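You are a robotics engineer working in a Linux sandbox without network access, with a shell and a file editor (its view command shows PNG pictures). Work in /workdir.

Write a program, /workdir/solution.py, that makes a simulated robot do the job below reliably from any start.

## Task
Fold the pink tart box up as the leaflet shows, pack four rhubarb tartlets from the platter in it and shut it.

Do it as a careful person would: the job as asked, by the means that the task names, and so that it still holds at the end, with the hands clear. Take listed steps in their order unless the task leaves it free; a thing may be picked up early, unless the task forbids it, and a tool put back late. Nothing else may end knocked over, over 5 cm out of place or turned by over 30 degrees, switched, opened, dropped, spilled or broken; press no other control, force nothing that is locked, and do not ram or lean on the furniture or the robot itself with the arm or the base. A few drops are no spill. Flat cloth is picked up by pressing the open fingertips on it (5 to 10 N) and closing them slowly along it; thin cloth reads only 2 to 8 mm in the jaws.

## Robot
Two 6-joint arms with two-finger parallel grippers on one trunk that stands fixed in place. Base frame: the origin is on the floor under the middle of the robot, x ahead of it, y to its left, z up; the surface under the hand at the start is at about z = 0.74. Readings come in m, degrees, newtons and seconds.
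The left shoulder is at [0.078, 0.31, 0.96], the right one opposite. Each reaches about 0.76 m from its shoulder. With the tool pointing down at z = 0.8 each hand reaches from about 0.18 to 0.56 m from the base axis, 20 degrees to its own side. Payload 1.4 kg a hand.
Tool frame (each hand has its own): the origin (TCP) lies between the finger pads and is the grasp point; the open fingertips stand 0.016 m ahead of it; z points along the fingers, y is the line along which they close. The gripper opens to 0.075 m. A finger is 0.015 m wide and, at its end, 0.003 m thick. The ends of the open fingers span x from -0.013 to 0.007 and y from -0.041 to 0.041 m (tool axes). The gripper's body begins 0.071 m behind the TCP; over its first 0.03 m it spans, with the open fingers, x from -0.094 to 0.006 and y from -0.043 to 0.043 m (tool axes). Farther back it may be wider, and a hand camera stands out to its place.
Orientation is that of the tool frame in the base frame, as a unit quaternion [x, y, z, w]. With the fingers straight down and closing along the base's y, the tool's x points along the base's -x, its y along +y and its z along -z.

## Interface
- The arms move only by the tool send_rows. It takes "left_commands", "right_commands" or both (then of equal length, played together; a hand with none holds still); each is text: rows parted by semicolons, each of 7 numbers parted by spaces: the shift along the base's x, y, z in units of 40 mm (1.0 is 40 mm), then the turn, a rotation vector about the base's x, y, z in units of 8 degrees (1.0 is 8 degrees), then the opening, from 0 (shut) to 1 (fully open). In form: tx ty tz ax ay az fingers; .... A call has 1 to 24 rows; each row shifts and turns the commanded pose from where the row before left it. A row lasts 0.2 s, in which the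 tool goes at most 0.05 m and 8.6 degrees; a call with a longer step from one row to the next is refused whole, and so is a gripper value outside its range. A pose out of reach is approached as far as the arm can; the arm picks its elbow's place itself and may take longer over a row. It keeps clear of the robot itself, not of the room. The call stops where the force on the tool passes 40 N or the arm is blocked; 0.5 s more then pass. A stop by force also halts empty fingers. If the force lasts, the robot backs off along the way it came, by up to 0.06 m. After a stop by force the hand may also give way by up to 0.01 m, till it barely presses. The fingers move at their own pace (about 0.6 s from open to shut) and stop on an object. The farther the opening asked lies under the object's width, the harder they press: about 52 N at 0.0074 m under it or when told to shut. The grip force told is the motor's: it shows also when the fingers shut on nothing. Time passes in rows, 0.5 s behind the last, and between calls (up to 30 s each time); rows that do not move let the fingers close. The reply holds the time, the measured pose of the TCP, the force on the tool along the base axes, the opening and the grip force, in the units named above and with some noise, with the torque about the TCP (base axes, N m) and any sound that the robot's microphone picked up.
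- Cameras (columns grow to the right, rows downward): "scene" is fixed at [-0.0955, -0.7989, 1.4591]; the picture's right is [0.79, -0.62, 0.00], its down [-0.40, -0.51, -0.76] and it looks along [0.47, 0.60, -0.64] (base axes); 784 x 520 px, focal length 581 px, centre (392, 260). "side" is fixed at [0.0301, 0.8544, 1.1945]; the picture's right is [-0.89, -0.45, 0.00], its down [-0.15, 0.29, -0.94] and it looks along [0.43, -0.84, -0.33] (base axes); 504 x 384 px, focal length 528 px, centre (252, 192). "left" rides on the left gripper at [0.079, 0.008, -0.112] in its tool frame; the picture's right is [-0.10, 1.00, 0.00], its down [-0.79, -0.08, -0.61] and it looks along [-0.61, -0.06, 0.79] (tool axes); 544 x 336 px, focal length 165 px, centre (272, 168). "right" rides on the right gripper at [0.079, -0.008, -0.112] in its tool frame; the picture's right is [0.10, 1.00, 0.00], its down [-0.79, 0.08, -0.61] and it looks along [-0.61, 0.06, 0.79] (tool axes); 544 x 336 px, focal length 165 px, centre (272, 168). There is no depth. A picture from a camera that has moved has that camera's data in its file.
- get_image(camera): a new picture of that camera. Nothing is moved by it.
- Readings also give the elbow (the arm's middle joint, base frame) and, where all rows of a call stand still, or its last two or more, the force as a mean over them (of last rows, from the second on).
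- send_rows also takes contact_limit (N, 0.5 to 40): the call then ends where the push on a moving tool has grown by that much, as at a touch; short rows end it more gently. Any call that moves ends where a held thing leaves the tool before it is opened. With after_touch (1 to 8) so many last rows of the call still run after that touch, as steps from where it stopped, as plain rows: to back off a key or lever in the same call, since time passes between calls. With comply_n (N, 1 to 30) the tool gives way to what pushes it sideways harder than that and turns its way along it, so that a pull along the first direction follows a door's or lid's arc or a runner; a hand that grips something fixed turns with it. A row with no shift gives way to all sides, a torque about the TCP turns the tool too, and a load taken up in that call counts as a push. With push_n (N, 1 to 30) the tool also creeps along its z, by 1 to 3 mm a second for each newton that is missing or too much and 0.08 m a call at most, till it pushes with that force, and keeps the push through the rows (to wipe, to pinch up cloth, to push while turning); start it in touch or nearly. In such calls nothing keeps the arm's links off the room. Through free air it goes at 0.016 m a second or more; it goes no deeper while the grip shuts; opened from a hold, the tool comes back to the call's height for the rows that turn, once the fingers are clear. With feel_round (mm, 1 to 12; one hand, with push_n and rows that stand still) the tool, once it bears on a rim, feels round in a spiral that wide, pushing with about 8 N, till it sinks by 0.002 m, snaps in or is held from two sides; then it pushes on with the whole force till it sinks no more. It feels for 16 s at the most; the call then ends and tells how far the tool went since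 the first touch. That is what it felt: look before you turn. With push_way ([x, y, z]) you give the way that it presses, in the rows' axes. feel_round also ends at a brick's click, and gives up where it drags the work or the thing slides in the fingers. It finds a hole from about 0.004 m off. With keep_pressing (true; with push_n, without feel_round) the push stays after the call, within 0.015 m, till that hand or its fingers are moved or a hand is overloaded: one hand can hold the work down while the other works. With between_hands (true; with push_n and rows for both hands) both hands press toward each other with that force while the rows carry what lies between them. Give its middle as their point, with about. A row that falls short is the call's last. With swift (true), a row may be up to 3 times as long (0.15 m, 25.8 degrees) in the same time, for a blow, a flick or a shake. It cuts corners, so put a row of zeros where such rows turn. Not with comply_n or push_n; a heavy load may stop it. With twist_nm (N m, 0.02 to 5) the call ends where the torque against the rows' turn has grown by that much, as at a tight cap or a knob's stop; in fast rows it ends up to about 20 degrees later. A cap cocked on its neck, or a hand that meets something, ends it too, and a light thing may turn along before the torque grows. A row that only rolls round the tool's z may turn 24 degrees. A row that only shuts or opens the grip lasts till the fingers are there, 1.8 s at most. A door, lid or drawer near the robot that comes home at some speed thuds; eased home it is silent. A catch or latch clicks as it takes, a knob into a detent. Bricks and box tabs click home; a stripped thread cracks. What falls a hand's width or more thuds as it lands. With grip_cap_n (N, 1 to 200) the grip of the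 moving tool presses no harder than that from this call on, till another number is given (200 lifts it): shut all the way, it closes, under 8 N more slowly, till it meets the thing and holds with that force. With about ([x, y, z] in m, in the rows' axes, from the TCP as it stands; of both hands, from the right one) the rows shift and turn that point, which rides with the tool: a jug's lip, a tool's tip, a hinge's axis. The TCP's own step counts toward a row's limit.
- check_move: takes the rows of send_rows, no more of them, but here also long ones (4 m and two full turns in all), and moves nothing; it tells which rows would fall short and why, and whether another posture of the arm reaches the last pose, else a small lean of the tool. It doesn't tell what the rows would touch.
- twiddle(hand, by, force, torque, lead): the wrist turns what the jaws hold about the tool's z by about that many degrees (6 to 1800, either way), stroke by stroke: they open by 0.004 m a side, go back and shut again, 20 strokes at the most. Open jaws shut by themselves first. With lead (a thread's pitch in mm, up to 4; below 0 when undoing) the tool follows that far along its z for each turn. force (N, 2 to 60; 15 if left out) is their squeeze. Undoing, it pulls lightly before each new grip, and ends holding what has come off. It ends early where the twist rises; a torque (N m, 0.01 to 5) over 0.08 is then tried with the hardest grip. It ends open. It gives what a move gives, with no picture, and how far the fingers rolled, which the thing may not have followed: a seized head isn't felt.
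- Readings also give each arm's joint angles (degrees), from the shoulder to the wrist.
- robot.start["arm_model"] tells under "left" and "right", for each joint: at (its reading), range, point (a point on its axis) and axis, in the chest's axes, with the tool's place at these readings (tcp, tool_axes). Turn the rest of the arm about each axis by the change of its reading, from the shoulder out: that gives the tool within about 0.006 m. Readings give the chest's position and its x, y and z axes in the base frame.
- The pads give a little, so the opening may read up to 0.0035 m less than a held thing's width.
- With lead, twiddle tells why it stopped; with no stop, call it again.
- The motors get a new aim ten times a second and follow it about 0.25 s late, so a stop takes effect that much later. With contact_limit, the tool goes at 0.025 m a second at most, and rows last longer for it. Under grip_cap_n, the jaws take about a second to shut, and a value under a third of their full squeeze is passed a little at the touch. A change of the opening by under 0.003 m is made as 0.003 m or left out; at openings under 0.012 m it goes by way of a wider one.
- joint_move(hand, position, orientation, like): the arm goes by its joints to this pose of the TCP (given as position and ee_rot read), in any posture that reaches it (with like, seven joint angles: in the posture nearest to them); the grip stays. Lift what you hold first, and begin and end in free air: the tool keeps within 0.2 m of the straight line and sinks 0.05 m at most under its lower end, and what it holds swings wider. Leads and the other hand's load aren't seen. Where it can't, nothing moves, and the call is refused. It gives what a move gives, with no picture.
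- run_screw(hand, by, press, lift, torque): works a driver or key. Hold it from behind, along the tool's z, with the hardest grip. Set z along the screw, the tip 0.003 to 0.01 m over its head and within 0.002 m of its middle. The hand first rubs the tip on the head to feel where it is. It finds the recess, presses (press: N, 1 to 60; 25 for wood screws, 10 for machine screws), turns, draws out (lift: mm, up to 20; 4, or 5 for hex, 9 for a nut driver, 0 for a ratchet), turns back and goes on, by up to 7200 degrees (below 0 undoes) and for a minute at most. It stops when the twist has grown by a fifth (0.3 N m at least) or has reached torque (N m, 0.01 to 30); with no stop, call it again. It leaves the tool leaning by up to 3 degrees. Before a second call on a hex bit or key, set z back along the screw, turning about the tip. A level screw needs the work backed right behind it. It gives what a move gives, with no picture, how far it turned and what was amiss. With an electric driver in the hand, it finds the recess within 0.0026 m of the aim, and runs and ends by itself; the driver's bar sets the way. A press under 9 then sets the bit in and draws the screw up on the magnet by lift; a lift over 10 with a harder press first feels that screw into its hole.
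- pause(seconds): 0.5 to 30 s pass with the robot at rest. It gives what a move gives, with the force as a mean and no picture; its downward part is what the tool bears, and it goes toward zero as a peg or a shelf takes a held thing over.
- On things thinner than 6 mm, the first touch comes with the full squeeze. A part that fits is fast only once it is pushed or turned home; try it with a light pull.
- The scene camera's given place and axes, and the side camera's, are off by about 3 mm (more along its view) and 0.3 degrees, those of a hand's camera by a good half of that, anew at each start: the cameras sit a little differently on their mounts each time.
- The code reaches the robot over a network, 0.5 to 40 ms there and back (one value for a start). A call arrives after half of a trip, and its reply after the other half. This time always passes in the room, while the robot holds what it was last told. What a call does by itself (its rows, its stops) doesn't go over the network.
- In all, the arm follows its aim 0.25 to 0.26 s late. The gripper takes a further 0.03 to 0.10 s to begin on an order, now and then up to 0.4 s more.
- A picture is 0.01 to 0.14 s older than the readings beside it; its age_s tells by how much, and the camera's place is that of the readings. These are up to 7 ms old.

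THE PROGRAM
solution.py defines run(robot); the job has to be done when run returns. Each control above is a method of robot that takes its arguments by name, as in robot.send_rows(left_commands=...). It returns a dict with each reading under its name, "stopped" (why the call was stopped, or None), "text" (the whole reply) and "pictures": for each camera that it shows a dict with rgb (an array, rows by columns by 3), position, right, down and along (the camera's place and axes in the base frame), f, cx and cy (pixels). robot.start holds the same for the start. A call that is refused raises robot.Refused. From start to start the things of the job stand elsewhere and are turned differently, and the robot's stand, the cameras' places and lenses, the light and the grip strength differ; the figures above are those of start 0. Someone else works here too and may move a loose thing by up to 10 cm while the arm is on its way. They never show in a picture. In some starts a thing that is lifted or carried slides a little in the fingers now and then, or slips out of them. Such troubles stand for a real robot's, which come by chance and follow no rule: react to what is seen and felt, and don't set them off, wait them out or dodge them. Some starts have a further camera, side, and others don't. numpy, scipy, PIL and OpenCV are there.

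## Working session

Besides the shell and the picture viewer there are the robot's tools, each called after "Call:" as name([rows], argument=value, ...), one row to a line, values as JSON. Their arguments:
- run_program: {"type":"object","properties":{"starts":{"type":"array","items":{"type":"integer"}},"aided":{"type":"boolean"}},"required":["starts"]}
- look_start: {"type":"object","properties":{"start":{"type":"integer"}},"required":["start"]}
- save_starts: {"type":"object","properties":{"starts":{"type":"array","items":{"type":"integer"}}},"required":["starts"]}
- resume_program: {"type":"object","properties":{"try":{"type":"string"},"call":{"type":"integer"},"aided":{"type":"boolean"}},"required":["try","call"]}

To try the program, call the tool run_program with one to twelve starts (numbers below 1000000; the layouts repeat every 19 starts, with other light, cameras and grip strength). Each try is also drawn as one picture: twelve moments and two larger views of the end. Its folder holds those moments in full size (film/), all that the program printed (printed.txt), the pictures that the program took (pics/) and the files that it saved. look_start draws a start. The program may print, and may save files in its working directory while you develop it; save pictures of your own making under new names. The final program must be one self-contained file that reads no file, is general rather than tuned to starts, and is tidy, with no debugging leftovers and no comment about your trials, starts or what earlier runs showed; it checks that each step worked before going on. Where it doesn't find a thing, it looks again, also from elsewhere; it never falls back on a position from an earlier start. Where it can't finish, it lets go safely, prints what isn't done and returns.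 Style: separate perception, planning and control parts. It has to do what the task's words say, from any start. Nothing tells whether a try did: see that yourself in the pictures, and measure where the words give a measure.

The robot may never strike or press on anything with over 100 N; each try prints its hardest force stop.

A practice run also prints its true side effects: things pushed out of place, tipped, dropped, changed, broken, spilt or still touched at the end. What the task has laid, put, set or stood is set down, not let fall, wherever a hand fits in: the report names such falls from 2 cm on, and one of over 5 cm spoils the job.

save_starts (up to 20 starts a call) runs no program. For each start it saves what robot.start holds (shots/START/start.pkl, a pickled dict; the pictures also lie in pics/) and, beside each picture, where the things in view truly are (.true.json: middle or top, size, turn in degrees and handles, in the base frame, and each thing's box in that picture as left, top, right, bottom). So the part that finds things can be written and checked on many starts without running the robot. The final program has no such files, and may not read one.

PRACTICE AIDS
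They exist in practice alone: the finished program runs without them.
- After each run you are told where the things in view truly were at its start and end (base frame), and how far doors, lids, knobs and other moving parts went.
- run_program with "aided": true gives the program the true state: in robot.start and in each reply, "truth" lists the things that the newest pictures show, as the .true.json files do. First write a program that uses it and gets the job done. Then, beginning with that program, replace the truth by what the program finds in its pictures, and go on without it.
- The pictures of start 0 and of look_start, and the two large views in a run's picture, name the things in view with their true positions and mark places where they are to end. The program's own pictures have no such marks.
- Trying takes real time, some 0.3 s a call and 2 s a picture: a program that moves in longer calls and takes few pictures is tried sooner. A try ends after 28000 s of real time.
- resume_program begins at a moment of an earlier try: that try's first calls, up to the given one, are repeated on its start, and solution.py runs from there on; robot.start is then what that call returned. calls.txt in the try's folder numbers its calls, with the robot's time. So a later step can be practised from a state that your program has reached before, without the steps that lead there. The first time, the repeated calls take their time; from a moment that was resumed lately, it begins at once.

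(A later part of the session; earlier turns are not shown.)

```bash
cd /workdir && cat src/h_folds.py src/i_job.py
```

```text
class Folds(Moves):
    """The motions that fold the box."""

    def raise_panel(self, stroke):
        """Lift a panel off the table: squeeze it from rim to hinge, tilt the hand and clasp it."""
        rig, panel, hand = self.rig, stroke.panel, self.begin(stroke)
        box, width = self.tracker.box, panel.depth + 0.003
        outward = box[:3, :3] @ panel.outward
        self.press(hand, box @ outer_pose(stroke, -2.2, FULL_OPEN, panel.depth + 0.008), PINCH_PUSH, -3 * outward)
        self.tracker.doubt(stroke.name)
        widths = np.arange(width - 0.0025, FULL_OPEN - 0.003, 0.0031)[::-1]
        push, inner = -PINCH_PUSH * Z - 3 * outward, fingertip(stroke.rotation, 0.45 * width, -panel.outward)
        if not rig.follow(hand, [hand.goal] * len(widths), widths, [push] * len(widths), at=inner * (0, 1, 1)):
            raise Stuck("the squeeze was stopped")
        tip = apply(inverse(box) @ hand.pose, fingertip(stroke.rotation, hand.width, panel.outward))
        box = shifted(box, ((tip - panel.pivot) @ panel.outward - panel.depth) * outward)
        rig.glide(hand, [box @ pinch_pose(stroke, t, width, 0.003) for t in np.arange(0, stroke.tilt + 1, 3)], push=push)
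        rig.glide(hand, box @ pinch_pose(stroke, stroke.tilt, width + 0.01, 0), width + 0.01, -4 * Z, rest=1)
        self.box_at(box)
        tools, widths = self.clasp(hand, stroke, 13, 70, 4)
        rig.glide(hand, self.tracker.box @ tools[[-2, -3]], widths[[-2, -3]], step=0.008)
        rig.glide(hand, [hand.target] * 2 + [self.tracker.box @ stroke.tools[0]], FULL_OPEN, step=0.02)
        self.see(hand, {stroke.name: 28})

    def crease(self, stroke):
        """Clasp a raised panel, bend it past upright and hold it there."""
        rig, hand, rest = self.rig, self.begin(stroke), rest_angle(stroke.degrees)

        def bend(start, end):
            angles = np.linspace(start, end, 2 + int(abs(end - start) / 7))[1:]
            rig.glide(hand, [self.tracker.box @ face_pose(stroke, a) for a in angles], push=-4 * Z, degrees=8, rest=1)
            self.check_grip(hand)

        self.tracker.doubt(stroke.name)
        self.clasp(hand, stroke, min(slope_of(stroke.name, self.tracker.angles), 80), 90, 2)
        bend(90, stroke.degrees)
        rig.wait(SET_TIME)
        bend(stroke.degrees, stroke.back)
        self.carried(hand, face_pose(stroke, stroke.back))
        self.let_go(hand)
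        self.see(hand, {"top": 5, "inner": rest - 8} if stroke.name == "inner" else {stroke.name: rest})

    def flatten(self, stroke):
        rig, hand = self.rig, self.begin(stroke)
        self.press(hand, self.tracker.box @ stroke.way[0], FLATTEN_PUSH)
        self.tracker.doubt(stroke.name)
        box = self.tracker.box
        way = shifted(box, apply(hand.pose, TIPS) - apply(box @ stroke.way[0], TIPS)) @ stroke.way
        if not rig.glide(hand, way[1:], stroke.widths[1:], -FLATTEN_PUSH * Z, step=0.003, rest=1):
            raise Stuck("the push was stopped")
        rig.wait(SET_TIME)
        rig.glide(hand, way[-3::-2], stroke.widths[-3::-2], -FLATTEN_PUSH * Z, step=0.005, rest=1)
        self.let_off(hand)
        self.see(hand, {stroke.name: rest_angle(stroke.degrees) - 3})

    def fold_ear(self, stroke):
        rig, name, hand = self.rig, stroke.name, self.begin(stroke, 0.04)
        box, angles, grip = self.tracker.box, self.tracker.angles, stroke.tools[1]
        slant = 0.036 * np.radians(stroke.upright - angles[stroke.wall]) * PANELS[stroke.wall].outward
        self.tracker.doubt(name)
        rig.glide(hand, box @ shifted(grip, slant), step=0.015)
        rig.glide(hand, [hand.target, box @ grip], 0.0, rest=2, grip_cap_n=200)
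        self.check_grip(hand)
        rest = rest_angle(stroke.degrees)
        there, back = (np.arange(stroke.degrees, end, -7.5) for end in (max(angles[name], -12), rest))
        rig.glide(hand, [box @ ear_pose(stroke, a) for a in there[::-1]], degrees=8.2, rest=1)
        rig.wait(SET_TIME)
        self.check_grip(hand)
        rig.glide(hand, [box @ ear_pose(stroke, a) for a in back], degrees=8.2, rest=1)
        self.let_go(hand)
        self.see(hand, {name: rest - 2})

    def swing(self, hand, stroke, tilt, radius, lift):
        """Push the half-raised front wall upright with the outer fingertip, harder if it lags."""
        box, panel, angles = self.tracker.box, stroke.panel, np.linspace(45, 90, 7)
        for force in (4, 6, 8):
            tools = [box @ outer_pose(stroke, tilt, hand.width, *on_face(a, radius)) for a in angles]
            pushes = [force * box[:3, :3] @ turn_deg(panel.axis, a) @ Z * (1, 1, lift) for a in angles]
            self.rig.glide(hand, tools, push=pushes, rest=1)
            tip = apply(inverse(box) @ hand.pose, fingertip(stroke.rotation, hand.width, Y)) - panel.pivot
            reached, angles = np.degrees(np.arctan2(tip[2], tip[1] - CARD / 2)), [90, 90]
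            if reached > 84:
                break
        return reached

    def lift_front(self, stroke):
        """Lift the front wall by the inner wall, then push it upright from below."""
        rig, tracker, hand = self.rig, self.tracker, self.begin(stroke, 0.04)
        if tracker.angles["front"] < 12:
            way = tracker.box @ stroke.lift
            self.seize(hand, way[1])
            tracker.doubt("front")
            for tool in way[2:-2]:
                rig.insist(hand, tool)
            rig.wait(SET_TIME)
            self.check_grip(hand)
            rig.glide(hand, way[-2], rest=1)
            rig.glide(hand, way[[-2, -2, -1]], GAPE, step=0.02)
            self.see(hand, {"front": 20, "inner": tracker.angles["inner"]})
        way = tracker.box @ stroke.shove
        tracker.doubt("front")
        rig.glide(hand, way[:2], FULL_OPEN, step=0.02, degrees=8)
        rig.settle(hand, way[1], 0.003)
        rig.glide(hand, way[2], step=0.008)
        rig.glide(hand, way[3], push=2.5 * Z, step=0.008)
        reached = self.swing(hand, stroke, -45, 0.04, lift=1)
        rig.wait(SET_TIME)
        rig.glide(hand, way[-2:], step=0.015)
        self.see(hand, {"front": rest_angle(reached), "inner": tracker.angles["inner"]})

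    def roll_in(self, stroke):
        """Push the front wall upright, roll the inner wall in and press its tabs home."""
        rig, hand = self.rig, self.begin(stroke)
        box, raised = self.tracker.box, 0
        self.tracker.doubt("front", "inner")
        rig.glide(hand, box @ stroke.shove[1], step=0.015)
        rig.settle(hand, box @ stroke.shove[1], 0.003)
        self.swing(hand, stroke, -52, 0.037, lift=0)
        rig.heard = ""
        for tool, width, down in zip(box @ stroke.roll, stroke.widths, (0, 3, 5, 7, 9, 12)):
            raised += 0.6 * (hand.target[2, 3] - raised - hand.pose[2, 3])
            rig.glide(hand, shifted(tool, raised * Z), [width], -4 * box[:3, 1] - down * Z,
                      step=0.005, degrees=3, rest=1, grip_cap_n=200)
        rig.grip(hand, 0.0)
        if not 0.002 < hand.width < 0.015:
            raise Stuck("the inner wall has not gone down")
        clicks = self.seat(hand, stroke)
        rig.glide(hand, hand.pose, GAPE, rest=1)
        rig.glide(hand, box @ stroke.away, 0.04, step=0.02)
        if not clicks:
            raise Stuck("the tabs have not clicked")
        self.tracker.expect_creases(LOCKED, 2)
        self.eyes.look(hand.side)

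    def seat(self, hand, stroke):
        """Press the roll down with the palm while the jaws work its tabs over the slots."""
        rig, box = self.rig, self.tracker.box
        rig.glide(hand, box @ stroke.seat, 0.016, np.outer((0, 3, 8), -Z) - 2 * box[:3, 1], degrees=4, rest=1, at=PALM)
        self.let_off(rig.other(hand))
        rig.grip(hand, 0.0)
        widths = [0] * 3 + [0.012, 0.012, 0.006] * 3 + [0.012] * 3
        for force in (28, 31, 34, 34):
            pushes = [force / 2] + [force] * (len(widths) - 3) + [force / 2 + 3, 6]
            rig.follow(hand, [hand.q] * len(widths), widths, np.outer(pushes, -Z), at=PALM)
            if rig.heard.count("click") >= 2:
                break
        return rig.heard.count("click")

    def lift_back(self, stroke):
        rig, hand = self.rig, self.begin(stroke, 0.04)
        way = self.tracker.box @ stroke.tools
        self.seize(hand, way[1])
        self.tracker.doubt("back")
        rig.glide(hand, way[2:-3], step=0.025)
        rig.wait(SET_TIME)
        rig.glide(hand, way[-3:-1], step=0.025, rest=1)
        self.let_go(hand, 0.05)
        self.see(hand, {"back": 22, "lid": 0, "flap": self.tracker.angles["flap"]})

    def push_lid(self, hand, stroke, start, end):
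        tools = [self.tracker.box @ lid_pose(stroke, a) for a in np.linspace(start, end, 2 + int(abs(end - start) / 5))]
        self.rig.glide(hand, tools, step=0.02, rest=1)
        if end > start and hand.lag(tools[-1]) > 0.015:
            self.rig.glide(hand, tools[::-1], step=0.02)
            self.tracker.doubt("back", "lid")
            raise Stuck("something is in the way of the lid")
        self.tracker.expect_creases(lid_angles(end), 3)

    def raise_back(self, stroke):
        hand = self.begin(stroke, 0.0)
        self.push_lid(hand, stroke, slope_of("lid", self.tracker.angles) - 3, LID_UP)
        self.rig.wait(SET_TIME)
        self.push_lid(hand, stroke, LID_UP, 35)
        self.let_go(hand, 0.0)
        self.see(hand, {"back": 40, "lid": 4})

    def shut_lid(self, stroke):
        """One hand brings the lid over and then backs the box; the other tucks the flap in."""
        rig, tracker = self.rig, self.tracker
        strokes = self.planner.choose(tuck_step(tracker.angles), tracker.box)
        if not strokes:
            raise Stuck("no hand reaches the flap")
        pusher = self.begin(stroke, 0.0)
        self.push_lid(pusher, stroke, slope_of("lid", tracker.angles) - 3, LID_HANDED)
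        self.release()
        pusher.holding = stroke
        self.tuck(*strokes)

    def tuck(self, stroke, backstop):
        rig, tracker, hand = self.rig, self.tracker, self.begin(stroke)
        other = rig.other(hand)
        rig.glide(hand, tracker.box @ stroke.way[:2], push=-0.7 * Z, rest=1)
        tracker.expect_creases(lid_angles(TUCK[0][0]), 2)
        hand.holding = stroke
        self.let_go(other, 0.0)
        self.hold(backstop)
        box, hand.holding = tracker.box, None
        tracker.doubt("lid", "flap")
        pushes = [(0, 1), (0, 1), (1, 1), (2, 1), (3, 1), (3, 2), (3, 2), (0, 3), (0, 3), (0, 4)]
        for tool, width, (inward, down) in zip(box @ stroke.way[2:], stroke.widths[2:], pushes):
            rig.glide(hand, tool, [width], -inward * box[:3, 1] - down * Z, step=0.005, degrees=4, rest=1)
        self.let_off(hand)
        self.let_go(other, 0.0)
        self.see(hand, {"back": 90, "lid": 89, "flap": 90})


class Packing(Moves):
    """The motions that bring a tartlet into the box."""

    def pack(self, tartlet, spot, pick, place):
        """Take a tartlet (base frame) to a spot in the box. Returns where it then stands in the box."""
        rig, tracker, self.stroke = self.rig, self.tracker, place
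        self.park(rig.other(rig.hands[pick.side]))
        hand = self.reach(pick)
        seen = self.eyes.tartlets_near(hand.side, tartlet)
        if len(seen) == 0 or length(seen[0] - tartlet) > 0.02:
            raise Stuck("the tartlet is not where it was")
        above, down = (shifted(tool, seen[0] - tartlet) for tool in tracker.box @ pick.tools)
        rig.glide(hand, [shifted(down, 0.025 * Z), down], step=0.012)
        rig.settle(hand, down, 0.003, 2)
        rig.grip(hand, 0.0, grip_cap_n=4)
        for tool, step in ((above, 0.015), (tracker.box @ place.tools[0], 0.03)):
            rig.glide(hand, tool, step=step)
            if hand.width < 0.015:
                raise Stuck("the tartlet is not in the jaws")
        with contextlib.suppress(Stuck):
            self.eyes.look(hand.side)
            above, down = tracker.box @ place.tools
        rig.glide(hand, [above, shifted(down, -0.002 * Z)], step=0.01, rest=1)
        rig.glide(hand, [hand.target] * 2 + [above], TART_OPENING, step=0.015)
        seen = apply(inverse(tracker.box), self.eyes.tartlets_near(hand.side, apply(tracker.box, spot)))
        if len(seen) == 0 or length(seen[0] - spot) > ON_SPOT:
            raise Stuck("the tartlet is not in its place")
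        return seen[0]


class Unfinished(Exception):
    """A step has failed in all its tries."""


class Job:
    """The steps of the leaflet in their order, each repeated until its result is seen."""
    EARS = ["near back ear", "far back ear", "far front ear", "near front ear"]

    def __init__(self, robot):
        self.rig = rig = Rig(robot)
        self.eyes, self.tracker, self.table = Eyes(rig), rig.tracker, Table()
        self.planner = Planner(self.tracker, self.table)
        self.folds, self.packing = Folds(rig, self.eyes, self.planner), Packing(rig, self.eyes, self.planner)
        self.loose, self.packed = [], {}

    @property
    def angles(self):
        return self.tracker.angles

    def attempt(self, what, action):
        try:
            action()
            return True
        except (Stuck, self.rig.robot.Refused) as reason:
            print(f"{what}: {reason}")
            return False

    def achieve(self, what, done, action, tries=6):
        for _ in range(tries):
            if done():
                return
            self.folds.stroke = self.packing.stroke = None
            if not self.attempt(what, action):
                self.attempt("backing off", self.folds.withdraw)
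                self.attempt("looking again", self.look_again)
            if not done():
                self.planner.failed += filter(None, [self.folds.stroke, self.packing.stroke])
        if not done():
            raise Unfinished(what)

    def look_again(self):
        """Look at the whole box with all cameras, one hand's from above."""
        for stroke in self.folds.lookouts(self.tracker["place"])[:1]:
            self.folds.park(self.rig.other(self.rig.hands[stroke.side]))
            self.folds.reach(stroke)
        self.eyes.look(*SIDES, *self.eyes.fixed)

    def survey(self):
        """Find the blank and what is round it, and learn from it how the arms truly stand."""
        rig, eyes, folds, tracker = self.rig, self.eyes, self.folds, self.tracker
        for hand in rig.hands.values():
            folds.park(hand)
        pictures = eyes.pictures([*SIDES, *eyes.fixed])
        eyes.find_blank(pictures)
        pictures = pictures[2:]
        for side in reversed(SIDES):
            strokes, seen = folds.lookouts(tracker["place"], [side])[:12], 0
            while strokes and seen < 2:
                hand = folds.reach(strokes.pop(0))
                picture = rig.picture(side)
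                if tracker.update([picture]) > eyes.GOOD if seen else eyes.calibrate(picture):
                    pictures, seen = [*pictures, rig.masked(picture)], seen + 1
                strokes.sort(key=lambda s: -length(hand.arm.solve(tracker.box @ s.tools[0])[0] - hand.q))
            if not seen:
                raise Stuck(f"the {side} camera does not show the blank")
            folds.park(rig.hands[side])
        pictures += eyes.pictures(SIDES)
        self.table.platter = self.find_loose(pictures, len(SPOTS))[:, :2]
        self.table.survey(eyes.views(pictures), tracker["place"])

    def find_loose(self, pictures, count):
        """The tartlets outside the box; more pictures are added while fewer than `count` are seen."""
        for attempt in range(5):
            found = self.eyes.tartlets(pictures)
            if len(found) >= count:
                break
            hints = np.vstack([found[:, :2], self.table.platter])
            spot = hints.mean(0) if len(hints) and attempt < 3 else self.tracker["place"] + (0.45 - 0.08 * attempt) * Y
            for stroke in self.packing.lookouts(spot)[attempt:][:1]:
                pictures += self.eyes.pictures([self.packing.reach(stroke).side])
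        return found[:count]

    def fold_panel(self, name, degrees):
        folds = self.folds

        def action():
            if slope_of(name, self.angles) < RAISED:
                folds.raise_panel(folds.prepare(pinch_step(self.angles, name)))
            if slope_of(name, self.angles) >= RAISED:
                folds.crease(folds.prepare(crease_step(self.angles, name, degrees)))

        self.achieve(f"folding the {name} panel", lambda: slope_of(name, self.angles) > rest_angle(degrees) - 12, action)

    def fold_sides(self):
        def trouble(name):
            choice = self.planner.choose(pinch_step(self.angles, name), self.tracker.box, 0.1)
            return choice[0].cost if choice else np.inf

        for name in sorted(("near", "far"), key=trouble):
            self.fold_panel(name, 135)
        self.fold_panel("inner", 120)

    def fold_ears(self, names=EARS, least=70):
        for k, name in enumerate(names):
            def action():
                later = (ear_step(self.angles, other) for other in names[k + 1:])
                self.folds.fold_ear(self.folds.prepare(ear_step(self.angles, name), later))

            self.achieve(f"folding the {name}", lambda: self.angles[name] > least, action)

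    def fold_front(self):
        folds = self.folds

        def action():
            if self.angles["front"] < 40:
                folds.lift_front(folds.prepare(lift_step(self.angles), [roll_step({**self.angles, "front": 50})]))
            folds.roll_in(folds.prepare(roll_step(self.angles)))

        self.achieve("locking the front wall", lambda: self.angles["front"] > 80, action)

    def fold_lid(self):
        folds = self.folds
        self.fold_ears(self.EARS[:2], 87)
        for name in ("near wing", "far wing"):
            self.fold_panel(name, 100)
            self.achieve(f"folding the {name}", lambda: self.angles[name] > 85,
                         lambda: folds.flatten(folds.prepare(flatten_step(self.angles, name, 161))))
        self.fold_panel("flap", 110)

    def fold_back(self):
        folds = self.folds

        def action():
            later = [lid_step({**self.angles, "back": 21, "lid": 0}), tuck_step(self.angles)]
            if slope_of("lid", self.angles) < 15:
                folds.lift_back(folds.prepare(back_step(self.angles), later))
            folds.raise_back(folds.prepare(lid_step(self.angles, LID_UP), later))
            folds.release()

        self.achieve("raising the back wall", lambda: self.angles["back"] > 31, action)

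    def take_stock(self):
        """See which tartlets are in their places in the box, and where the others are."""
        eyes, packing, pictures = self.eyes, self.packing, []
        for stroke in packing.lookouts(self.tracker["place"])[:1]:
            pictures += eyes.pictures([packing.reach(stroke).side])
        box = self.tracker.box
        inside = [t for view in eyes.views(pictures) for t in find_tartlets(*view, TABLE + CARD) if in_box(box, t)]
        outside = self.find_loose(pictures + eyes.pictures(eyes.fixed), len(SPOTS) - len(inside))
        self.packed, self.loose = {}, sorted(outside, key=lambda tartlet: -tartlet[0])
        for tartlet in inside:
            spot = apply(inverse(box), tartlet)
            if length(SPOTS - spot).min() < ON_SPOT:
                self.packed[length(SPOTS - spot).argmin()] = spot
            else:
                self.loose.insert(0, tartlet)
        if len(outside) == len(SPOTS):
            self.table.platter = outside[:, :2]

    def pack_one(self):
        planner, tracker = self.planner, self.tracker
        if not self.loose:
            self.take_stock()
        free = [index for index in range(len(SPOTS)) if index not in self.packed]
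        if not free or not self.loose:
            return
        (tartlet, *rest), self.loose = self.loose, []
        packed = np.reshape(list(self.packed.values()), (-1, 3))
        for _ in range(3):
            spot, *others = apply(inverse(tracker.box), [tartlet, *rest])
            picks = tart_step(self.angles, spot, np.vstack([packed, *others]), FULL_OPEN).strokes
            picks = planner.ranked(picks, tracker.box, spare=0.1)
            steps = [tart_step(self.angles, SPOTS[index], np.delete(SPOTS, index, 0), TART_OPENING,
                               sorted({(pick.side, pick.lean) for pick in picks})) for index in free]
            strokes = planner.transfer(picks, steps[0])
            if strokes:
                self.packed[free[0]] = self.packing.pack(tartlet, SPOTS[free[0]], *strokes)
                self.loose = rest
                return
            self.packing.move_box(planner.best_place(steps))

    def pack(self):
        for count in range(1, len(SPOTS) + 1):
            self.achieve(f"packing tartlet {count}", lambda: len(self.packed) >= count, self.pack_one)

    def shut(self):
        folds = self.folds
        self.achieve("shutting the lid", lambda: slope_of("lid", self.angles) > 172,
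                     lambda: folds.shut_lid(folds.prepare(lid_step(self.angles), [tuck_step(self.angles)])))

    def leave(self):
        self.attempt("letting go", self.folds.withdraw)
        for hand in self.rig.hands.values():
            self.attempt("clearing the hands", lambda: self.folds.park(hand))

    def carry_out(self):
        if not any(self.attempt("finding the box", self.survey) for _ in range(3)):
            raise Unfinished("finding the box")
        for step in (self.fold_sides, self.fold_ears, self.fold_front, self.fold_lid, self.fold_back, self.pack, self.shut):
            step()


def run(robot):
    job = Job(robot)
    try:
        job.carry_out()
        print("The box is folded, packed and shut.")
    except Unfinished as step:
        print(f"Not done: {step}, and the steps after it.")
    job.leave()
```

```bash
cd /workdir && cat exp/dev.py exp/e40.py mk.sh fall.sh vp.py; sed -n 1,200p lib.py
```

```text
import pickle, time, os
np.set_printoptions(precision=4,suppress=True,linewidth=200)
TN={'right side':'near','left side':'far','front wall':'front','wall top':'top','inner wall':'inner','back wall':'back','lid':'lid','lid flap':'flap',
    'right front ear':'near front ear','right back ear':'near back ear','left front ear':'far front ear','left back ear':'far back ear','right lid wing':'near wing','left lid wing':'far wing'}
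SH={'near':'N','far':'F','front':'fr','top':'top','inner':'in','back':'bk','lid':'lid','flap':'flap','near front ear':'NF','near back ear':'NB','far front ear':'FF','far back ear':'FB','near wing':'NW','far wing':'FW'}
def truth_of(r):
    ang={}; box=None
    for t in r.get('truth') or []:
        if t['name'][14:] in TN and 'now' in t: ang[TN[t['name'][14:]]]=t['now']
        if t['name']=='pink tart box': box=[*t['centre'],(t['yaw']%360)-180,t['tilt']]
    return box,ang
def short(ang): return ' '.join(f'{SH[k]}={ang[k]:.0f}' for k in SH if k in ang and abs(ang[k])>0.6)
class Spy:
    def __init__(s,robot,n=0): s._r=robot; s.start=robot.start; s.Refused=robot.Refused; s.n=n; s.last=robot.start; s.t=0
    def __getattr__(s,k):
        f=getattr(s._r,k)
        def g(**kw):
            s.n+=1; r=f(**kw); s.last=r; s.t=r.get('time_s',s.t)
            for kk,v in r.items():
                if not kk.startswith(('left_','right_','chest','left joints','right joints')) and kk not in('text','time_s','truth','pictures','taken','stops so far') and not kk.startswith('stopped in') and v: log('   !',s.n,kk[:30],str(v).replace('stopped in ','')[:200])
            return r
        return g
def checkpoint(rig,name,extra=None):
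    r=rig.robot; rig.robot=None; rep=rig.reply; rig.reply=None
    pickle.dump((r.n,flat((rig,extra),{})),open(name+'.ck','wb')); rig.robot=r; rig.reply=rep
    log('=> CK',name,r.n,round(r.t))
def flat(o,seen):
    if isinstance(o,dict): return {k:flat(v,seen) for k,v in o.items()}
    if type(o) in (list,tuple): return type(o)(flat(v,seen) for v in o)
    if hasattr(o,'__dict__') and type(o).__name__ in globals():
        if id(o) in seen: return {'__ref':id(o)}
        seen[id(o)]=1
        return {'__cls':type(o).__name__,'__id':id(o),'d':flat(o.__dict__,seen)}
    return o
def unflat(o,seen):
    if isinstance(o,dict):
        if '__ref' in o: return seen[o['__ref']]
        if '__cls' in o:
            x=object.__new__(globals()[o['__cls']]); seen[o['__id']]=x; x.__dict__.update(unflat(o['d'],seen)); return x
        return {k:unflat(v,seen) for k,v in o.items()}
    if type(o) in (list,tuple): return type(o)(unflat(v,seen) for v in o)
    return o
def restore(robot,path):
    n,f=pickle.load(open(path,'rb')); rig,extra=unflat(f,{})
    if robot: rig.robot=Spy(robot,n); rig.reply=robot.start; rig.heard=''
    return rig,extra
_picture=Rig.picture
def snap(rig,name,data=None):
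    p=_picture(rig,name,data)
    if data is None:
        r=rig.robot.last; p.file=f'p{rig.robot.n:04d}_{name}.pk'; p.truth=truth_of(r); DEV['pics'].append(p); del DEV['pics'][:-4]
        pickle.dump((name,r['pictures'][name],p.joints,p.widths,p.truth,flat(rig.tracker,{})),open(p.file,'wb'))
    return p
Rig.picture=snap
_look=Eyes.look; _fit=Eyes.fit
def _fit2(eyes,ps):
    q=_fit(eyes,ps); DEV['fits'].append(q); return q
Eyes.fit=_fit2
def errors(tr,ps):
    b=None; a={}
    for p in ps: b=p.truth[0] or b; a.update(p.truth[1])
    e=np.zeros(3) if not b else np.r_[(np.array(b[:2])-tr['place'][:2])*1e3,b[3]-np.degrees(tr['place'][2])]
    return b,a,e,{k:tr.angles[k]-v for k,v in a.items()}
def _look2(eyes,*names):
    rig=eyes.rig; tr=rig.tracker; DEV['pics']=[]; DEV['fits']=[]
    try: _look(eyes,*names)
    finally:
        b,a,e,d=errors(tr,DEV['pics'])
        log(rig.robot.n,'LOOK',''.join(n[:2] for n in names),I(np.array(DEV['fits'])*100),'e'+I(e),' '.join(f'{SH[k]}{a[k]:.0f}{v:+.0f}' for k,v in d.items() if abs(v)>3.5), '' if b else short(tr.angles))
        if DEV.get('fix'):
            for k,v in d.items():
                if abs(v)>DEV['fix']: tr.expect_crease(k,a[k],1); log('   FIXED',k)
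Eyes.look=_look2
def begin_job(robot):
    DEV['job']=Job(Spy(robot)); return DEV['job']
DEV={'seen':{},'shown':{},'pics':[],'fits':[]}
def log(*a):
    with open('trace.txt','a') as f: builtins.print(*a,file=f)
I=lambda v:','.join(str(round(x)) for x in v)
def changes(rig,key,tol=1.5):
    b,a=truth_of(rig.robot.last); old=DEV[key]; ch={k:v for k,v in a.items() if abs(v-old.get(k,0))>tol}; old.update(ch)
    db='' if not b else I(np.r_[apply(inverse(rig.tracker.box),np.array(b[:3]))[:2]*1e3,b[3]-np.degrees(rig.tracker['place'][2])])+(f' tilt{b[4]}' if b[4]>1 else '')
    return ' '.join([f'b{db}']+[f'{SH[k]}={v:.0f}' for k,v in ch.items()])
import sys
def _traced(name):
    f=getattr(Rig,name)
    def g(rig,h,*a,**k):
        r=f(rig,h,*a,**k); fr=sys._getframe(1)
        if not isinstance(fr.f_locals.get('self'),Rig):
            B=inverse(rig.tracker.box); T=B@h.pose
            log(rig.robot.n,fr.f_code.co_name[:9],h.side[0],I(apply(T,(-.0035,0,TIP))*1e3),'d'+I((apply(T,TIPS)-apply(B@h.target,TIPS))*1e3),f"w{h.width*1e3:.1f} F{I(rig.reply[h.side+'_ft_force'])} g{rig.reply[h.side+'_grasp_force']:.0f}",changes(rig,'seen'),'FAIL' if r is False and name!='insist' else '')
            if fr.f_code.co_name in DEV.get('film',()): snap(rig,DEV.get('cam') or h.side)
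        return r
    setattr(Rig,name,g)
for _n in ('glide','follow','grip','send','settle','insist','anchor'): _traced(_n)
def _told(cls,name):
    f=getattr(cls,name)
    def g(m,*a,**k):
        s=next((x for x in a if isinstance(x,Stroke)),None)
        tag=name+(f" {getattr(s,'name',s.kind)} {s.side[0]}{s.cost:.1f}" if s else '')
        if name in DEV.get('ck',()): DEV['job'].args=a; ck(DEV['job'],name+str(m.rig.robot.n))
        log('==',m.rig.robot.n,tag,I(m.tracker['place']*(1e3,1e3,57.3)))
        try: return f(m,*a,**k)
        finally:
            if name!='hold': log('=>',m.rig.robot.n,tag,changes(m.rig,'shown',2.5))
    setattr(cls,name,g)
for _n in ('move_box','hold'): _told(Moves,_n)
for _n in ('raise_panel','crease','flatten','fold_ear','lift_front','roll_in','lift_back','raise_back','shut_lid','tuck'): _told(Folds,_n)
_told(Packing,'pack')
def _staged(name):
    f=getattr(Job,name)
    def g(job,*a):
        f(job,*a)
        if not a: ck(job,name)
    setattr(Job,name,g)
STAGES=['survey','fold_sides','fold_ears','fold_front','fold_lid','fold_back','pack','shut']
for _n in STAGES: _staged(_n)
import builtins
def print(*a):
    builtins.print(*a)
    if 'job' in DEV: log('=> PRINT',DEV['job'].rig.robot.n,*a)
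def finish(job,first='survey',last='shut'):
    try:
        for n in STAGES[STAGES.index(first):STAGES.index(last)+1]: getattr(job,n)()
        print('DONE',last)
    except Unfinished as e: print('UNFINISHED',e)
    if last=='shut': job.leave()
def ck(job,name):
    job.planner.random=None; checkpoint(job.rig,name,job); job.planner.random=np.random.default_rng(0)
def back(robot,path):
    rig,job=restore(robot,'/workdir/runs/'+path+'.ck'); job.planner.random=np.random.default_rng(0); DEV['job']=job; return job
def run(robot):
    finish(begin_job(robot))
#!/bin/sh
cd /workdir; cat src/*.py exp/dev.py exp/$1.py > solution.py; python3 -m py_compile solution.py
#!/bin/sh
export OMP_NUM_THREADS=1 OPENBLAS_NUM_THREADS=1
echo ${@:-$(seq 0 18)} | tr ' ' '\n' | timeout 570 xargs -P2 -I{} sh -c 'python3 fake.py {} 2>&1 | uniq -c | tail -4 | tr -s " \n" " " | tail -c 260; echo' | grep .
import sys,glob,re
from PIL import Image
d=sorted(glob.glob(f'/workdir/runs/{int(sys.argv[1].split("_")[0]):03d}_start'+(sys.argv[1].split("_")[1] if '_' in sys.argv[1] else '*')))[0]
fs=sorted(glob.glob(d+'/p0*.pk'))
if len(sys.argv)>2:
    want=set()
    for a in sys.argv[2:]:
        a=a.split('-'); want|=set(range(int(a[0]),int(a[-1])+1))
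    fs=[f for f in fs if int(re.search(r'p(\d+)_',f.split('/')[-1]).group(1)) in want]
import pickle,numpy as np,cv2
ims=[]
for f in fs:
    name,dd=pickle.load(open(f,'rb'))[:2]; im=dd['rgb']
    if name in('left','right'): im=im[::-1,::-1]
    im=(255*(im/255)**0.75).astype('u1')
    sc=min(600/im.shape[1],380/im.shape[0]); im=cv2.resize(im,None,fx=sc,fy=sc,interpolation=cv2.INTER_CUBIC)
    cv2.putText(im,f.split('/')[-1][1:-3],(5,18),0,.6,(255,255,0),2); ims.append(im)
cols=3 if len(ims)!=4 else 2; cols=min(cols,len(ims)); W=np.zeros((380*((len(ims)+cols-1)//cols),600*cols,3),'u1')
for k,i in enumerate(ims): W[k//cols*380:k//cols*380+i.shape[0],k%cols*600:k%cols*600+i.shape[1]]=i
Image.fromarray(W).save('/workdir/v/a.png')
import glob,pickle,sys,json
from PIL import Image
for _f in sorted(glob.glob('/workdir/src/*.py')): exec(compile(open(_f).read(),_f,'exec'))
np.set_printoptions(precision=4,suppress=True,linewidth=190)
def sheet(ims,cols,path='/workdir/v/a.png'):
    h=max(i.shape[0] for i in ims); w=max(i.shape[1] for i in ims)
    W=np.zeros((h*((len(ims)+cols-1)//cols),w*cols,3),np.uint8)
    for k,i in enumerate(ims):
        if i.ndim==2: i=np.dstack([i]*3)
        W[k//cols*h:k//cols*h+i.shape[0],k%cols*w:k%cols*w+i.shape[1]]=np.clip(i,0,255)
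    Image.fromarray(W).save(path)
def fitcam(p,cam,angles={},reaches=(24,16,10,6,4,3,2,2)):
    c0=cam.copy()
    for reach in reaches:
        e=Edges(p,cam,angles)
        if len(e.pixels)<5: return cam,None,None,None
        r,ok=e.match(reach); J=e.slopes()[0]
        d=np.zeros(6)
        for it in range(4):
            w=ok/(1+((r-J@d)/(reach/(2 if it==0 else 5)))**2)
            Hh=(J.T*w)@J+np.diag([1/.02**2]*3+[1/.1**2]*3)*reach
            d=np.linalg.solve(Hh,(J.T*w)@r)
        cam=inverse(pose(turn(d[3:]),d[:3]))@cam
    return cam,e,(r-J@d,ok),Hh
def draw(p,cam,angles={},sc=2,col=(0,255,0)):
    im=cv2.resize(p.rgb,None,fx=sc,fy=sc,interpolation=cv2.INTER_CUBIC)
    e=Edges(p,cam,angles)
    for px,o in zip(e.pixels,e.outline): cv2.circle(im,tuple(np.round((px+.5)*sc-.5).astype(int)),1,col if o else (0,0,255),-1)
    return im
def boxpose(x,y,a): return pose(turn(Z*a),[x,y,TABLE+CARD/2])
exec(open('/workdir/exp/dev.py').read())
def loadpic(f):
    name,d,j,w,truth,tr=pickle.load(open(f,'rb')); p=Picture(d); p.name=name; p.joints=j; p.widths=w; p.truth=truth
    tr=unflat(tr,{}); c,r=map(np.concatenate,zip(*(tr.arm(s).balls(j[s][0]+tr.joint_error(s,*j[s]),w[s]) for s in SIDES))); p.hide(c,r+.003,tr.camera(p)[0])
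    return p,tr
def overlay(p,tr):
    a=(255*(p.rgb/255)**.7); a[...,1]+=30*p.robot; a=np.clip(a,0,255).astype('u1'); e=Edges(p,tr.view(p)[0],tr.angles); o,f,d=e.match(2); f&=abs(o)<1.2
    for px,ff,dd,ol in zip(e.pixels,f,d,e.outline): cv2.circle(a,(int(px[0]+.5),int(px[1]+.5)),1,((0,255,0) if ol else (0,255,255)) if ff else (255,0,0) if dd else (0,0,255),-1)
    return a[::-1,::-1] if p.name in SIDES else cv2.resize(a,None,fx=336/a.shape[0],fy=336/a.shape[0],interpolation=cv2.INTER_AREA)
def toolpose(tr,p,side):
    q,d=p.joints[side]; return tr.tool(side,q,d)[0]
class _Rb:
    class Refused(Exception): pass
def job_for(S):
    _Rb.start=st=pickle.load(open(f'/workdir/shots/{S}/start.pkl','rb')); job=Job(_Rb); rig,eyes,tr=job.rig,job.eyes,job.tracker
    T={tuple(t['centre'][:2]) for f in glob.glob(f'/workdir/shots/{S}/pics/*.true.json') for t in json.load(open(f))['things'] if t['name']=='rhubarb tartlet'}
    ps=[rig.picture(n,st['pictures'][n]) for n in ('left','right','scene')]
    eyes.find_blank(ps); [eyes.calibrate(p) for p in ps[:2]]
    job.table.platter=np.array(list(T)); job.table.survey(eyes.views(list(map(rig.masked,ps))),tr['place']); return job
def fmap(fn,yaws,xs=np.arange(.26,.49,.02),ys=np.arange(-.03,-.37,-.03)):
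    print('      '+' '.join(f'{w:<{len(xs)}}' for w in yaws))
    for y in ys: print(f'{y:.2f} '+' '.join(''.join(fn(x,y,np.radians(w)) for x in xs) for w in yaws))
ZERO={n:0. for n in NAMES}
A_EARS={**ZERO,'near':79,'far':79,'top':5,'inner':62,**{n:92 for n in NAMES if 'ear' in n}}
```

```bash
cd /workdir && for s in 3 18 7; do echo "#### $s"; sed -n '/CK fold_lid/,$p' runs/087_start$s/trace.txt | cut -c1-260 | head -45; done
```

```text
#### 3
=> CK fold_lid 389 726
== 389 hold near l0.4 379,-163,8
390 travel l -90,70,82 d-1,1,0 w32.2 F0,1,1 g0 b-6,-3,0 
391 LOOK le 92 e-2,-3,0 N89+4 
392 seize l -87,32,36 d1,1,0 w32.2 F0,3,1 g0 b-2,-2,0 
393 seize l -87,30,36 d0,0,0 w2.0 F-2,4,1 g55 b-3,-3,0 
394 hold l -88,31,35 d0,0,0 w2.0 F-1,1,3 g55 b-3,-3,0 
== 394 lift_back flap r0.0 376,-164,8
395 travel r -6,-343,69 d-2,0,-3 w40.0 F3,-4,0 g0 b-3,-3,0 
396 LOOK ri 88 e-5,-2,0 flap61+4 in96-4 
397 seize r 8,-321,17 d-3,1,-1 w40.0 F-1,1,0 g0 b-6,-2,0 
398 seize r 10,-320,17 d-2,1,-1 w2.1 F-1,-1,4 g56 b-6,-2,0 flap=68 
399 lift_back r 11,-133,222 d-1,-1,-4 w2.1 F-3,-3,0 g55 b-5,-2,0 flap=70 lid=13 bk=64 
401 lift_back r 11,-289,114 d-1,1,-3 w2.1 F-3,2,0 g55 b-4,-3,0 lid=-0 
402 let_go r -8,-283,180 d-1,1,-5 w49.8 F0,1,-2 g0 b-4,-3,0 flap=61 
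405 LOOK riscsi 90 e-4,-5,0 in96-4 lid-0-4 
=> 405 lift_back flap r0.0 b-5,-4,0
== 405 raise_back grip r0.3 379,-164,8
   ! 406 stopped row 13 (right hand): the arm was blocked; the commanded pose is now the measured one
   ! 408 stopped row 4 (right hand): the arm was blocked; the commanded pose is now the measured one
   ! 410 stopped row 5 (right hand): the arm was blocked (forearm on something outside); the commanded pose is now the measured one
   ! 410 hardest press of base, trunk o 39 N
   ! 411 hardest press of base, trunk o 39 N
411 travel r -85,-392,145 d0,0,0 w0.0 F0,1,1 g43 b-5,-5,0 bk=25 FAIL
=> 411 raise_back grip r0.3 b-5,-5,0 bk=25
=> PRINT 411 raising the back wall: the right arm was stopped
   ! 412 hardest press of base, trunk o 39 N
412 withdraw l -89,28,35 d1,0,0 w2.0 F-1,3,2 g55 b-5,-5,0 
   ! 413 hardest press of base, trunk o 39 N
413 let_go l -91,71,89 d0,-3,1 w32.1 F2,-3,0 g0 b-5,-5,0 
   ! 414 hardest press of base, trunk o 39 N
414 withdraw l -92,71,88 d0,0,0 w32.1 F0,0,-1 g0 b-5,-5,0 
   ! 415 hardest press of base, trunk o 39 N
415 withdraw r -85,-392,145 d0,0,0 w0.0 F0,0,0 g42 b-5,-5,0 
   ! 416 hardest press of base, trunk o 39 N
416 travel l -15,576,222 d0,0,1 w32.1 F0,0,-1 g0 b-5,-5,0 
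   ! 417 hardest press of base, trunk o 39 N
417 travel r 10,-4,160 d1,-1,0 w75.0 F0,0,2 g0 b-5,-5,0 
421 LOOK leriscsi 89 e-5,-5,0 in96-4 lid-1-4 
== 421 hold near l0.2 380,-165,8
   ! 422 hardest press of base, trunk o 39 N
422 travel r -129,-223,224 d4,-3,3 w75.0 F2,-1,1 g0 b-6,-4,0 
   ! 423 hardest press of base, trunk o 39 N
423 travel l -92,81,86 d-2,1,0 w32.1 F-2,4,0 g0 b-6,-4,0 
424 LOOK le 86 e-4,-3,0 in96-4 lid-1-4 
#### 18
=> CK fold_lid 386 751
== 386 hold near l0.4 375,-172,2
387 travel l -88,71,80 d1,2,-1 w32.4 F0,0,2 g0 b-5,-1,0 
388 LOOK le 89 e-2,-1,0 in98-5 
389 seize l -86,31,35 d1,0,0 w32.4 F-1,2,1 g0 b-2,-1,0 
390 seize l -86,30,36 d1,0,0 w2.0 F-1,2,0 g53 b-2,-1,0 
391 hold l -86,31,35 d1,0,-1 w2.0 F0,3,5 g52 b-2,-1,0 
== 391 lift_back flap r0.0 372,-172,2
392 travel r -2,-346,73 d2,-3,2 w40.6 F3,-1,0 g0 b-2,-1,0 
393 LOOK ri 86 e-5,0,0 in98-6 
394 seize r 12,-324,18 d1,-2,1 w40.6 F-1,0,2 g0 b-5,0,0 
395 seize r 13,-322,19 d2,0,1 w2.0 F-1,-3,4 g52 b-5,-1,0 flap=68 
396 lift_back r 15,-134,226 d3,-2,0 w2.0 F-2,-3,0 g52 b-5,-1,0 lid=14 bk=64 
398 lift_back r 15,-291,116 d3,-1,-1 w2.0 F-2,2,-1 g52 b-4,-1,0 lid=-0 
399 let_go r -6,-289,185 d1,-3,1 w49.9 F1,0,-1 g0 b-4,-1,0 flap=62 
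402 LOOK riscsi 88 e-5,0,0 in98-6 
=> 402 lift_back flap r0.0 b-5,0,0
== 402 raise_back grip r0.4 376,-174,2
   ! 403 stopped row 17 (right hand): the arm was blocked; the commanded pose is now the measured one
   ! 405 stopped row 5 (right hand): the arm was blocked; the commanded pose is now the measured one
   ! 407 stopped row 4 (right hand): the arm was blocked; the commanded pose is now the measured one
408 travel r -32,-359,118 d0,0,0 w0.0 F0,1,-1 g40 b-6,-1,0 bk=25 FAIL
=> 408 raise_back grip r0.4 b-6,-1,0 bk=25
=> PRINT 408 raising the back wall: the right arm was stopped
409 withdraw l -89,29,35 d0,-1,0 w2.0 F-2,1,1 g51 b-6,-1,0 
410 let_go l -93,73,85 d-1,-2,-4 w32.0 F1,-3,-1 g0 b-6,-2,0 
411 withdraw l -93,73,84 d0,0,0 w32.0 F2,-1,0 g0 b-6,-2,0 
412 withdraw r -32,-360,118 d0,0,0 w0.0 F1,0,0 g39 b-6,-2,0 
413 travel l -71,580,221 d2,0,0 w32.0 F1,1,-1 g0 b-6,-2,0 
414 travel r 10,-2,157 d1,1,-3 w74.9 F0,-1,1 g0 b-6,-2,0 
418 LOOK leriscsi 87 e-5,-1,0 in98-6 
== 418 hold near l0.2 375,-175,2
419 travel r -103,-225,223 d1,-1,1 w74.9 F2,0,1 g0 b-5,-1,0 
420 travel l -90,80,86 d0,1,0 w32.0 F-2,3,0 g0 b-5,-1,0 
421 LOOK le 85 e-4,-1,0 in98-6 
422 seize l -87,57,30 d1,-1,0 w32.0 F-1,3,0 g0 b-4,-1,0 
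423 seize l -86,56,31 d1,-2,1 w2.0 F-2,3,1 g52 b-3,-1,0 
424 hold l -86,57,30 d1,-2,1 w2.0 F-2,3,2 g52 b-3,-1,0 
== 424 raise_back grip r0.4 374,-175,2
   ! 425 stopped row 15 (right hand): the arm was blocked (forearm on something outside); the commanded pose is now the measured one
   ! 427 stopped row 3 (right hand): the arm was blocked; the commanded pose is now the measured one
   ! 429 stopped row 3 (right hand): the arm was blocked; the commanded pose is now the measured one
430 travel r -30,-350,142 d0,0,0 w0.0 F-1,2,0 g40 b-2,-2,0 FAIL
=> 430 raise_back grip r0.4 b-2,-2,0
=> PRINT 430 raising the back wall: the right arm was stopped
#### 7
=> CK fold_lid 419 802
== 419 hold far l0.4 358,-170,15
420 travel l 67,574,222 d0,0,0 w39.8 F1,0,0 g0 b-3,-3,0 
421 travel l 88,93,80 d-1,2,-2 w31.7 F-2,2,0 g0 b-3,-3,0 
422 LOOK le 82 e-1,-4,1 in98-5 
423 seize l 87,54,36 d-1,1,0 w31.7 F-2,3,1 g0 b-2,-4,1 
424 seize l 88,52,37 d1,-1,1 w2.1 F-2,3,0 g52 b0,-4,0 
425 hold l 88,52,36 d0,-1,0 w2.1 F-2,4,3 g52 b0,-4,0 
== 425 lift_back flap r0.0 357,-170,14
426 travel r -7,-340,68 d-3,0,-4 w40.0 F4,-3,-1 g0 b0,-4,0 
427 LOOK ri 85 e-4,-3,0 flap64+4 in98-5 
428 seize r 11,-323,19 d-1,-2,1 w40.0 F0,-1,1 g0 b-3,-2,0 
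429 seize r 12,-321,20 d0,0,2 w2.1 F-1,-1,4 g52 b-3,-2,0 flap=71 
430 lift_back r 12,-132,224 d0,-1,0 w2.1 F-2,-3,0 g52 b-4,-2,0 flap=73 lid=14 
432 lift_back r 9,-290,114 d-2,0,-3 w2.1 F-2,1,0 g52 b-5,-3,0 lid=-0 
433 let_go r -9,-280,178 d-3,2,-6 w49.7 F2,0,-2 g0 b-5,-4,0 flap=64 
436 LOOK riscsi 79 e-3,-5,0 in98-5 
=> 436 lift_back flap r0.0 b-4,-4,0
== 436 raise_back grip r0.1 361,-171,14
   ! 437 stopped row 16 (right hand): the arm was blocked (forearm on something outside); the commanded pose is now the measured one
   ! 439 stopped row 6 (right hand): the arm was blocked (forearm on something outside); the commanded pose is now the measured one
   ! 439 hardest press of base, trunk o 44 N
   ! 440 hardest press of base, trunk o 44 N
440 travel r -88,-380,138 d0,0,0 w0.0 F0,1,1 g40 b-3,-5,1 bk=24 FAIL
=> 440 raise_back grip r0.1 b-3,-5,1 bk=24
=> PRINT 440 raising the back wall: the right arm was stopped
   ! 441 hardest press of base, trunk o 44 N
441 withdraw l 85,50,37 d0,0,1 w2.1 F-1,2,1 g52 b-3,-5,1 
   ! 442 hardest press of base, trunk o 44 N
442 let_go l 84,96,83 d-2,0,-6 w32.0 F1,-3,0 g0 b-4,0,2 
   ! 443 hardest press of base, trunk o 44 N
443 withdraw l 84,96,82 d0,0,0 w32.0 F0,0,0 g0 b-4,0,2 
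   ! 444 hardest press of base, trunk o 44 N
444 withdraw r -87,-380,138 d0,0,0 w0.0 F0,0,0 g39 b-4,0,2 
   ! 445 hardest press of base, trunk o 44 N
445 travel l 64,575,224 d1,-1,2 w32.0 F2,1,1 g0 b-4,0,2 
   ! 446 hardest press of base, trunk o 44 N
446 travel r 6,-6,158 d-1,0,-3 w74.9 F0,-2,1 g0 b-4,0,2 
450 LOOK leriscsi 84 e-3,-5,0 in98-5 
== 450 hold far l0.2 360,-167,16
   ! 451 hardest press of base, trunk o 44 N
451 travel r -143,-204,219 d-3,1,-3 w74.9 F0,1,-2 g0 b-4,-4,0 
   ! 452 hardest press of base, trunk o 44 N
452 travel l 88,81,87 d-2,1,1 w32.0 F-3,3,-1 g0 b-4,-4,0 
456 LOOK le 55,80 e-3,-5,0 in98-5 
```

```bash
cd /workdir && ls runs/087_start3 | grep -v '\.pk' ; ls runs/087_start3/film; grep -nE '^ *(405|406|407|408|409|410|411)\b' runs/087_start3/calls.txt | cut -c1-400
```

```text
calls.txt
film
film.png
fold_ears.ck
fold_front.ck
fold_lid.ck
fold_sides.ck
pics
printed.txt
solution.py
survey.ck
trace.txt
00_0s.png
01_47s.png
02_92s.png
03_143s.png
04_220s.png
05_324s.png
06_451s.png
07_547s.png
08_635s.png
09_726s.png
10_850s.png
11_955s.png
405:405 755.3 s get_image
406:406 761.1 s send_rows
407:407 761.8 s send_rows
408:408 763.1 s send_rows
409:409 763.8 s send_rows
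410:410 765.9 s send_rows
411:411 766.6 s send_rows
```

```bash
cd /workdir && cat fake.py ed.py
```

```text
# dry run of solution.py on an ideal robot, to catch plain errors
import sys,pickle,numpy as np,os,time,json,glob,shutil
os.environ['OMP_NUM_THREADS']='1'
S=sys.argv[1] if len(sys.argv)>1 else 16
shutil.rmtree(f'/tmp/fk/{S}',ignore_errors=True); os.makedirs(f'/tmp/fk/{S}'); os.chdir(f'/tmp/fk/{S}')
G={}; exec(compile(open('/workdir/solution.py').read(),'/workdir/solution.py','exec'),G)
st=pickle.load(open(f'/workdir/shots/{S}/start.pkl','rb'))
T={tuple(t['centre'][:2]) for f in glob.glob(f'/workdir/shots/{S}/pics/*.true.json') for t in json.load(open(f))['things'] if t['name']=='rhubarb tartlet'}
T=np.array([[*t,.748] for t in T])
def send(self,hand,aims,opening=None,**o):
    hand.aim=aims[-1]; hand.motors=aims[-1]-np.where(hand.lead>0,*hand.friction)*hand.lead; hand.direction=hand.lead.copy(); hand.squeeze=50
    hand.cap=o.get('grip_cap_n',getattr(hand,'cap',200))
    if opening is not None: hand.opening=float(np.ravel(opening)[-1]); hand.width=max(hand.opening,.048 if hand.cap==4 else .003)
    self.robot.n+=1; self.robot.t+=.2*len(aims)+.5
    return True
_a=G['Hand'].aims; G['Hand'].aims=lambda s,p,*f:_a(s,p)
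G['Rig'].send=send; G['Rig'].wait=lambda s,t:setattr(s.robot,'t',s.robot.t+t)
E=G['Eyes']; E.look=lambda s,*a,**k:s.tracker.expect_creases({n:None for n in G['NAMES']},1); E.tartlets_near=lambda s,n,t:np.array([t]); G['Folds'].seat=lambda s,h,k:(s.let_off(s.rig.other(h)),2)[1]
def survey(job):
    rig,eyes,tr=job.rig,job.eyes,job.tracker
    ps=[rig.picture(n,st['pictures'][n]) for n in ('left','right','scene')]
    eyes.find_blank(ps); [eyes.calibrate(p) for p in ps[:2]]
    for h in rig.hands.values(): h.goal=h.q
    job.table.platter=T[:,:2]; job.table.survey(eyes.views(list(map(rig.masked,ps))),tr['place'])
    for h in rig.hands.values():
        job.folds.park(h); n=len(job.folds.lookouts(tr['place'],[h.side]))
        if n<4: G['print']('lookouts',h.side,n)
def stock(job):
    n=len(job.folds.lookouts(job.tracker['place'])),len(job.folds.lookouts(T.mean(0)))
    if min(n)<4: G['print']('lookouts',n)
    job.loose=sorted(T,key=lambda t:-t[0])[len(job.packed):]
G['Job'].survey=survey; G['Job'].take_stock=stock; G['ck']=lambda *a:0
class Rb:
    start=st
    class Refused(Exception): pass
    def get_image(s,camera): return {'pictures':st['pictures']}
    def pause(s,seconds): return st
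t=time.time(); G['run'](Rb()); L=open('trace.txt').read()
print('S',S,'cpu',round(time.time()-t),'sim',round(G['DEV']['job'].rig.robot.t),'moves',L.count('move_box')//2)
def sub(f,*pairs):
    s=open(f).read()
    for a,b in pairs:
        assert a in s,(f,a)
        s=s.replace(a,b)
    open(f,'w').write(s)
def between(f,a,b,new):
    s=open(f).read(); i=s.index(a); j=s.index(b,i) if b else len(s)
    open(f,'w').write(s[:i]+new+s[j:])
```

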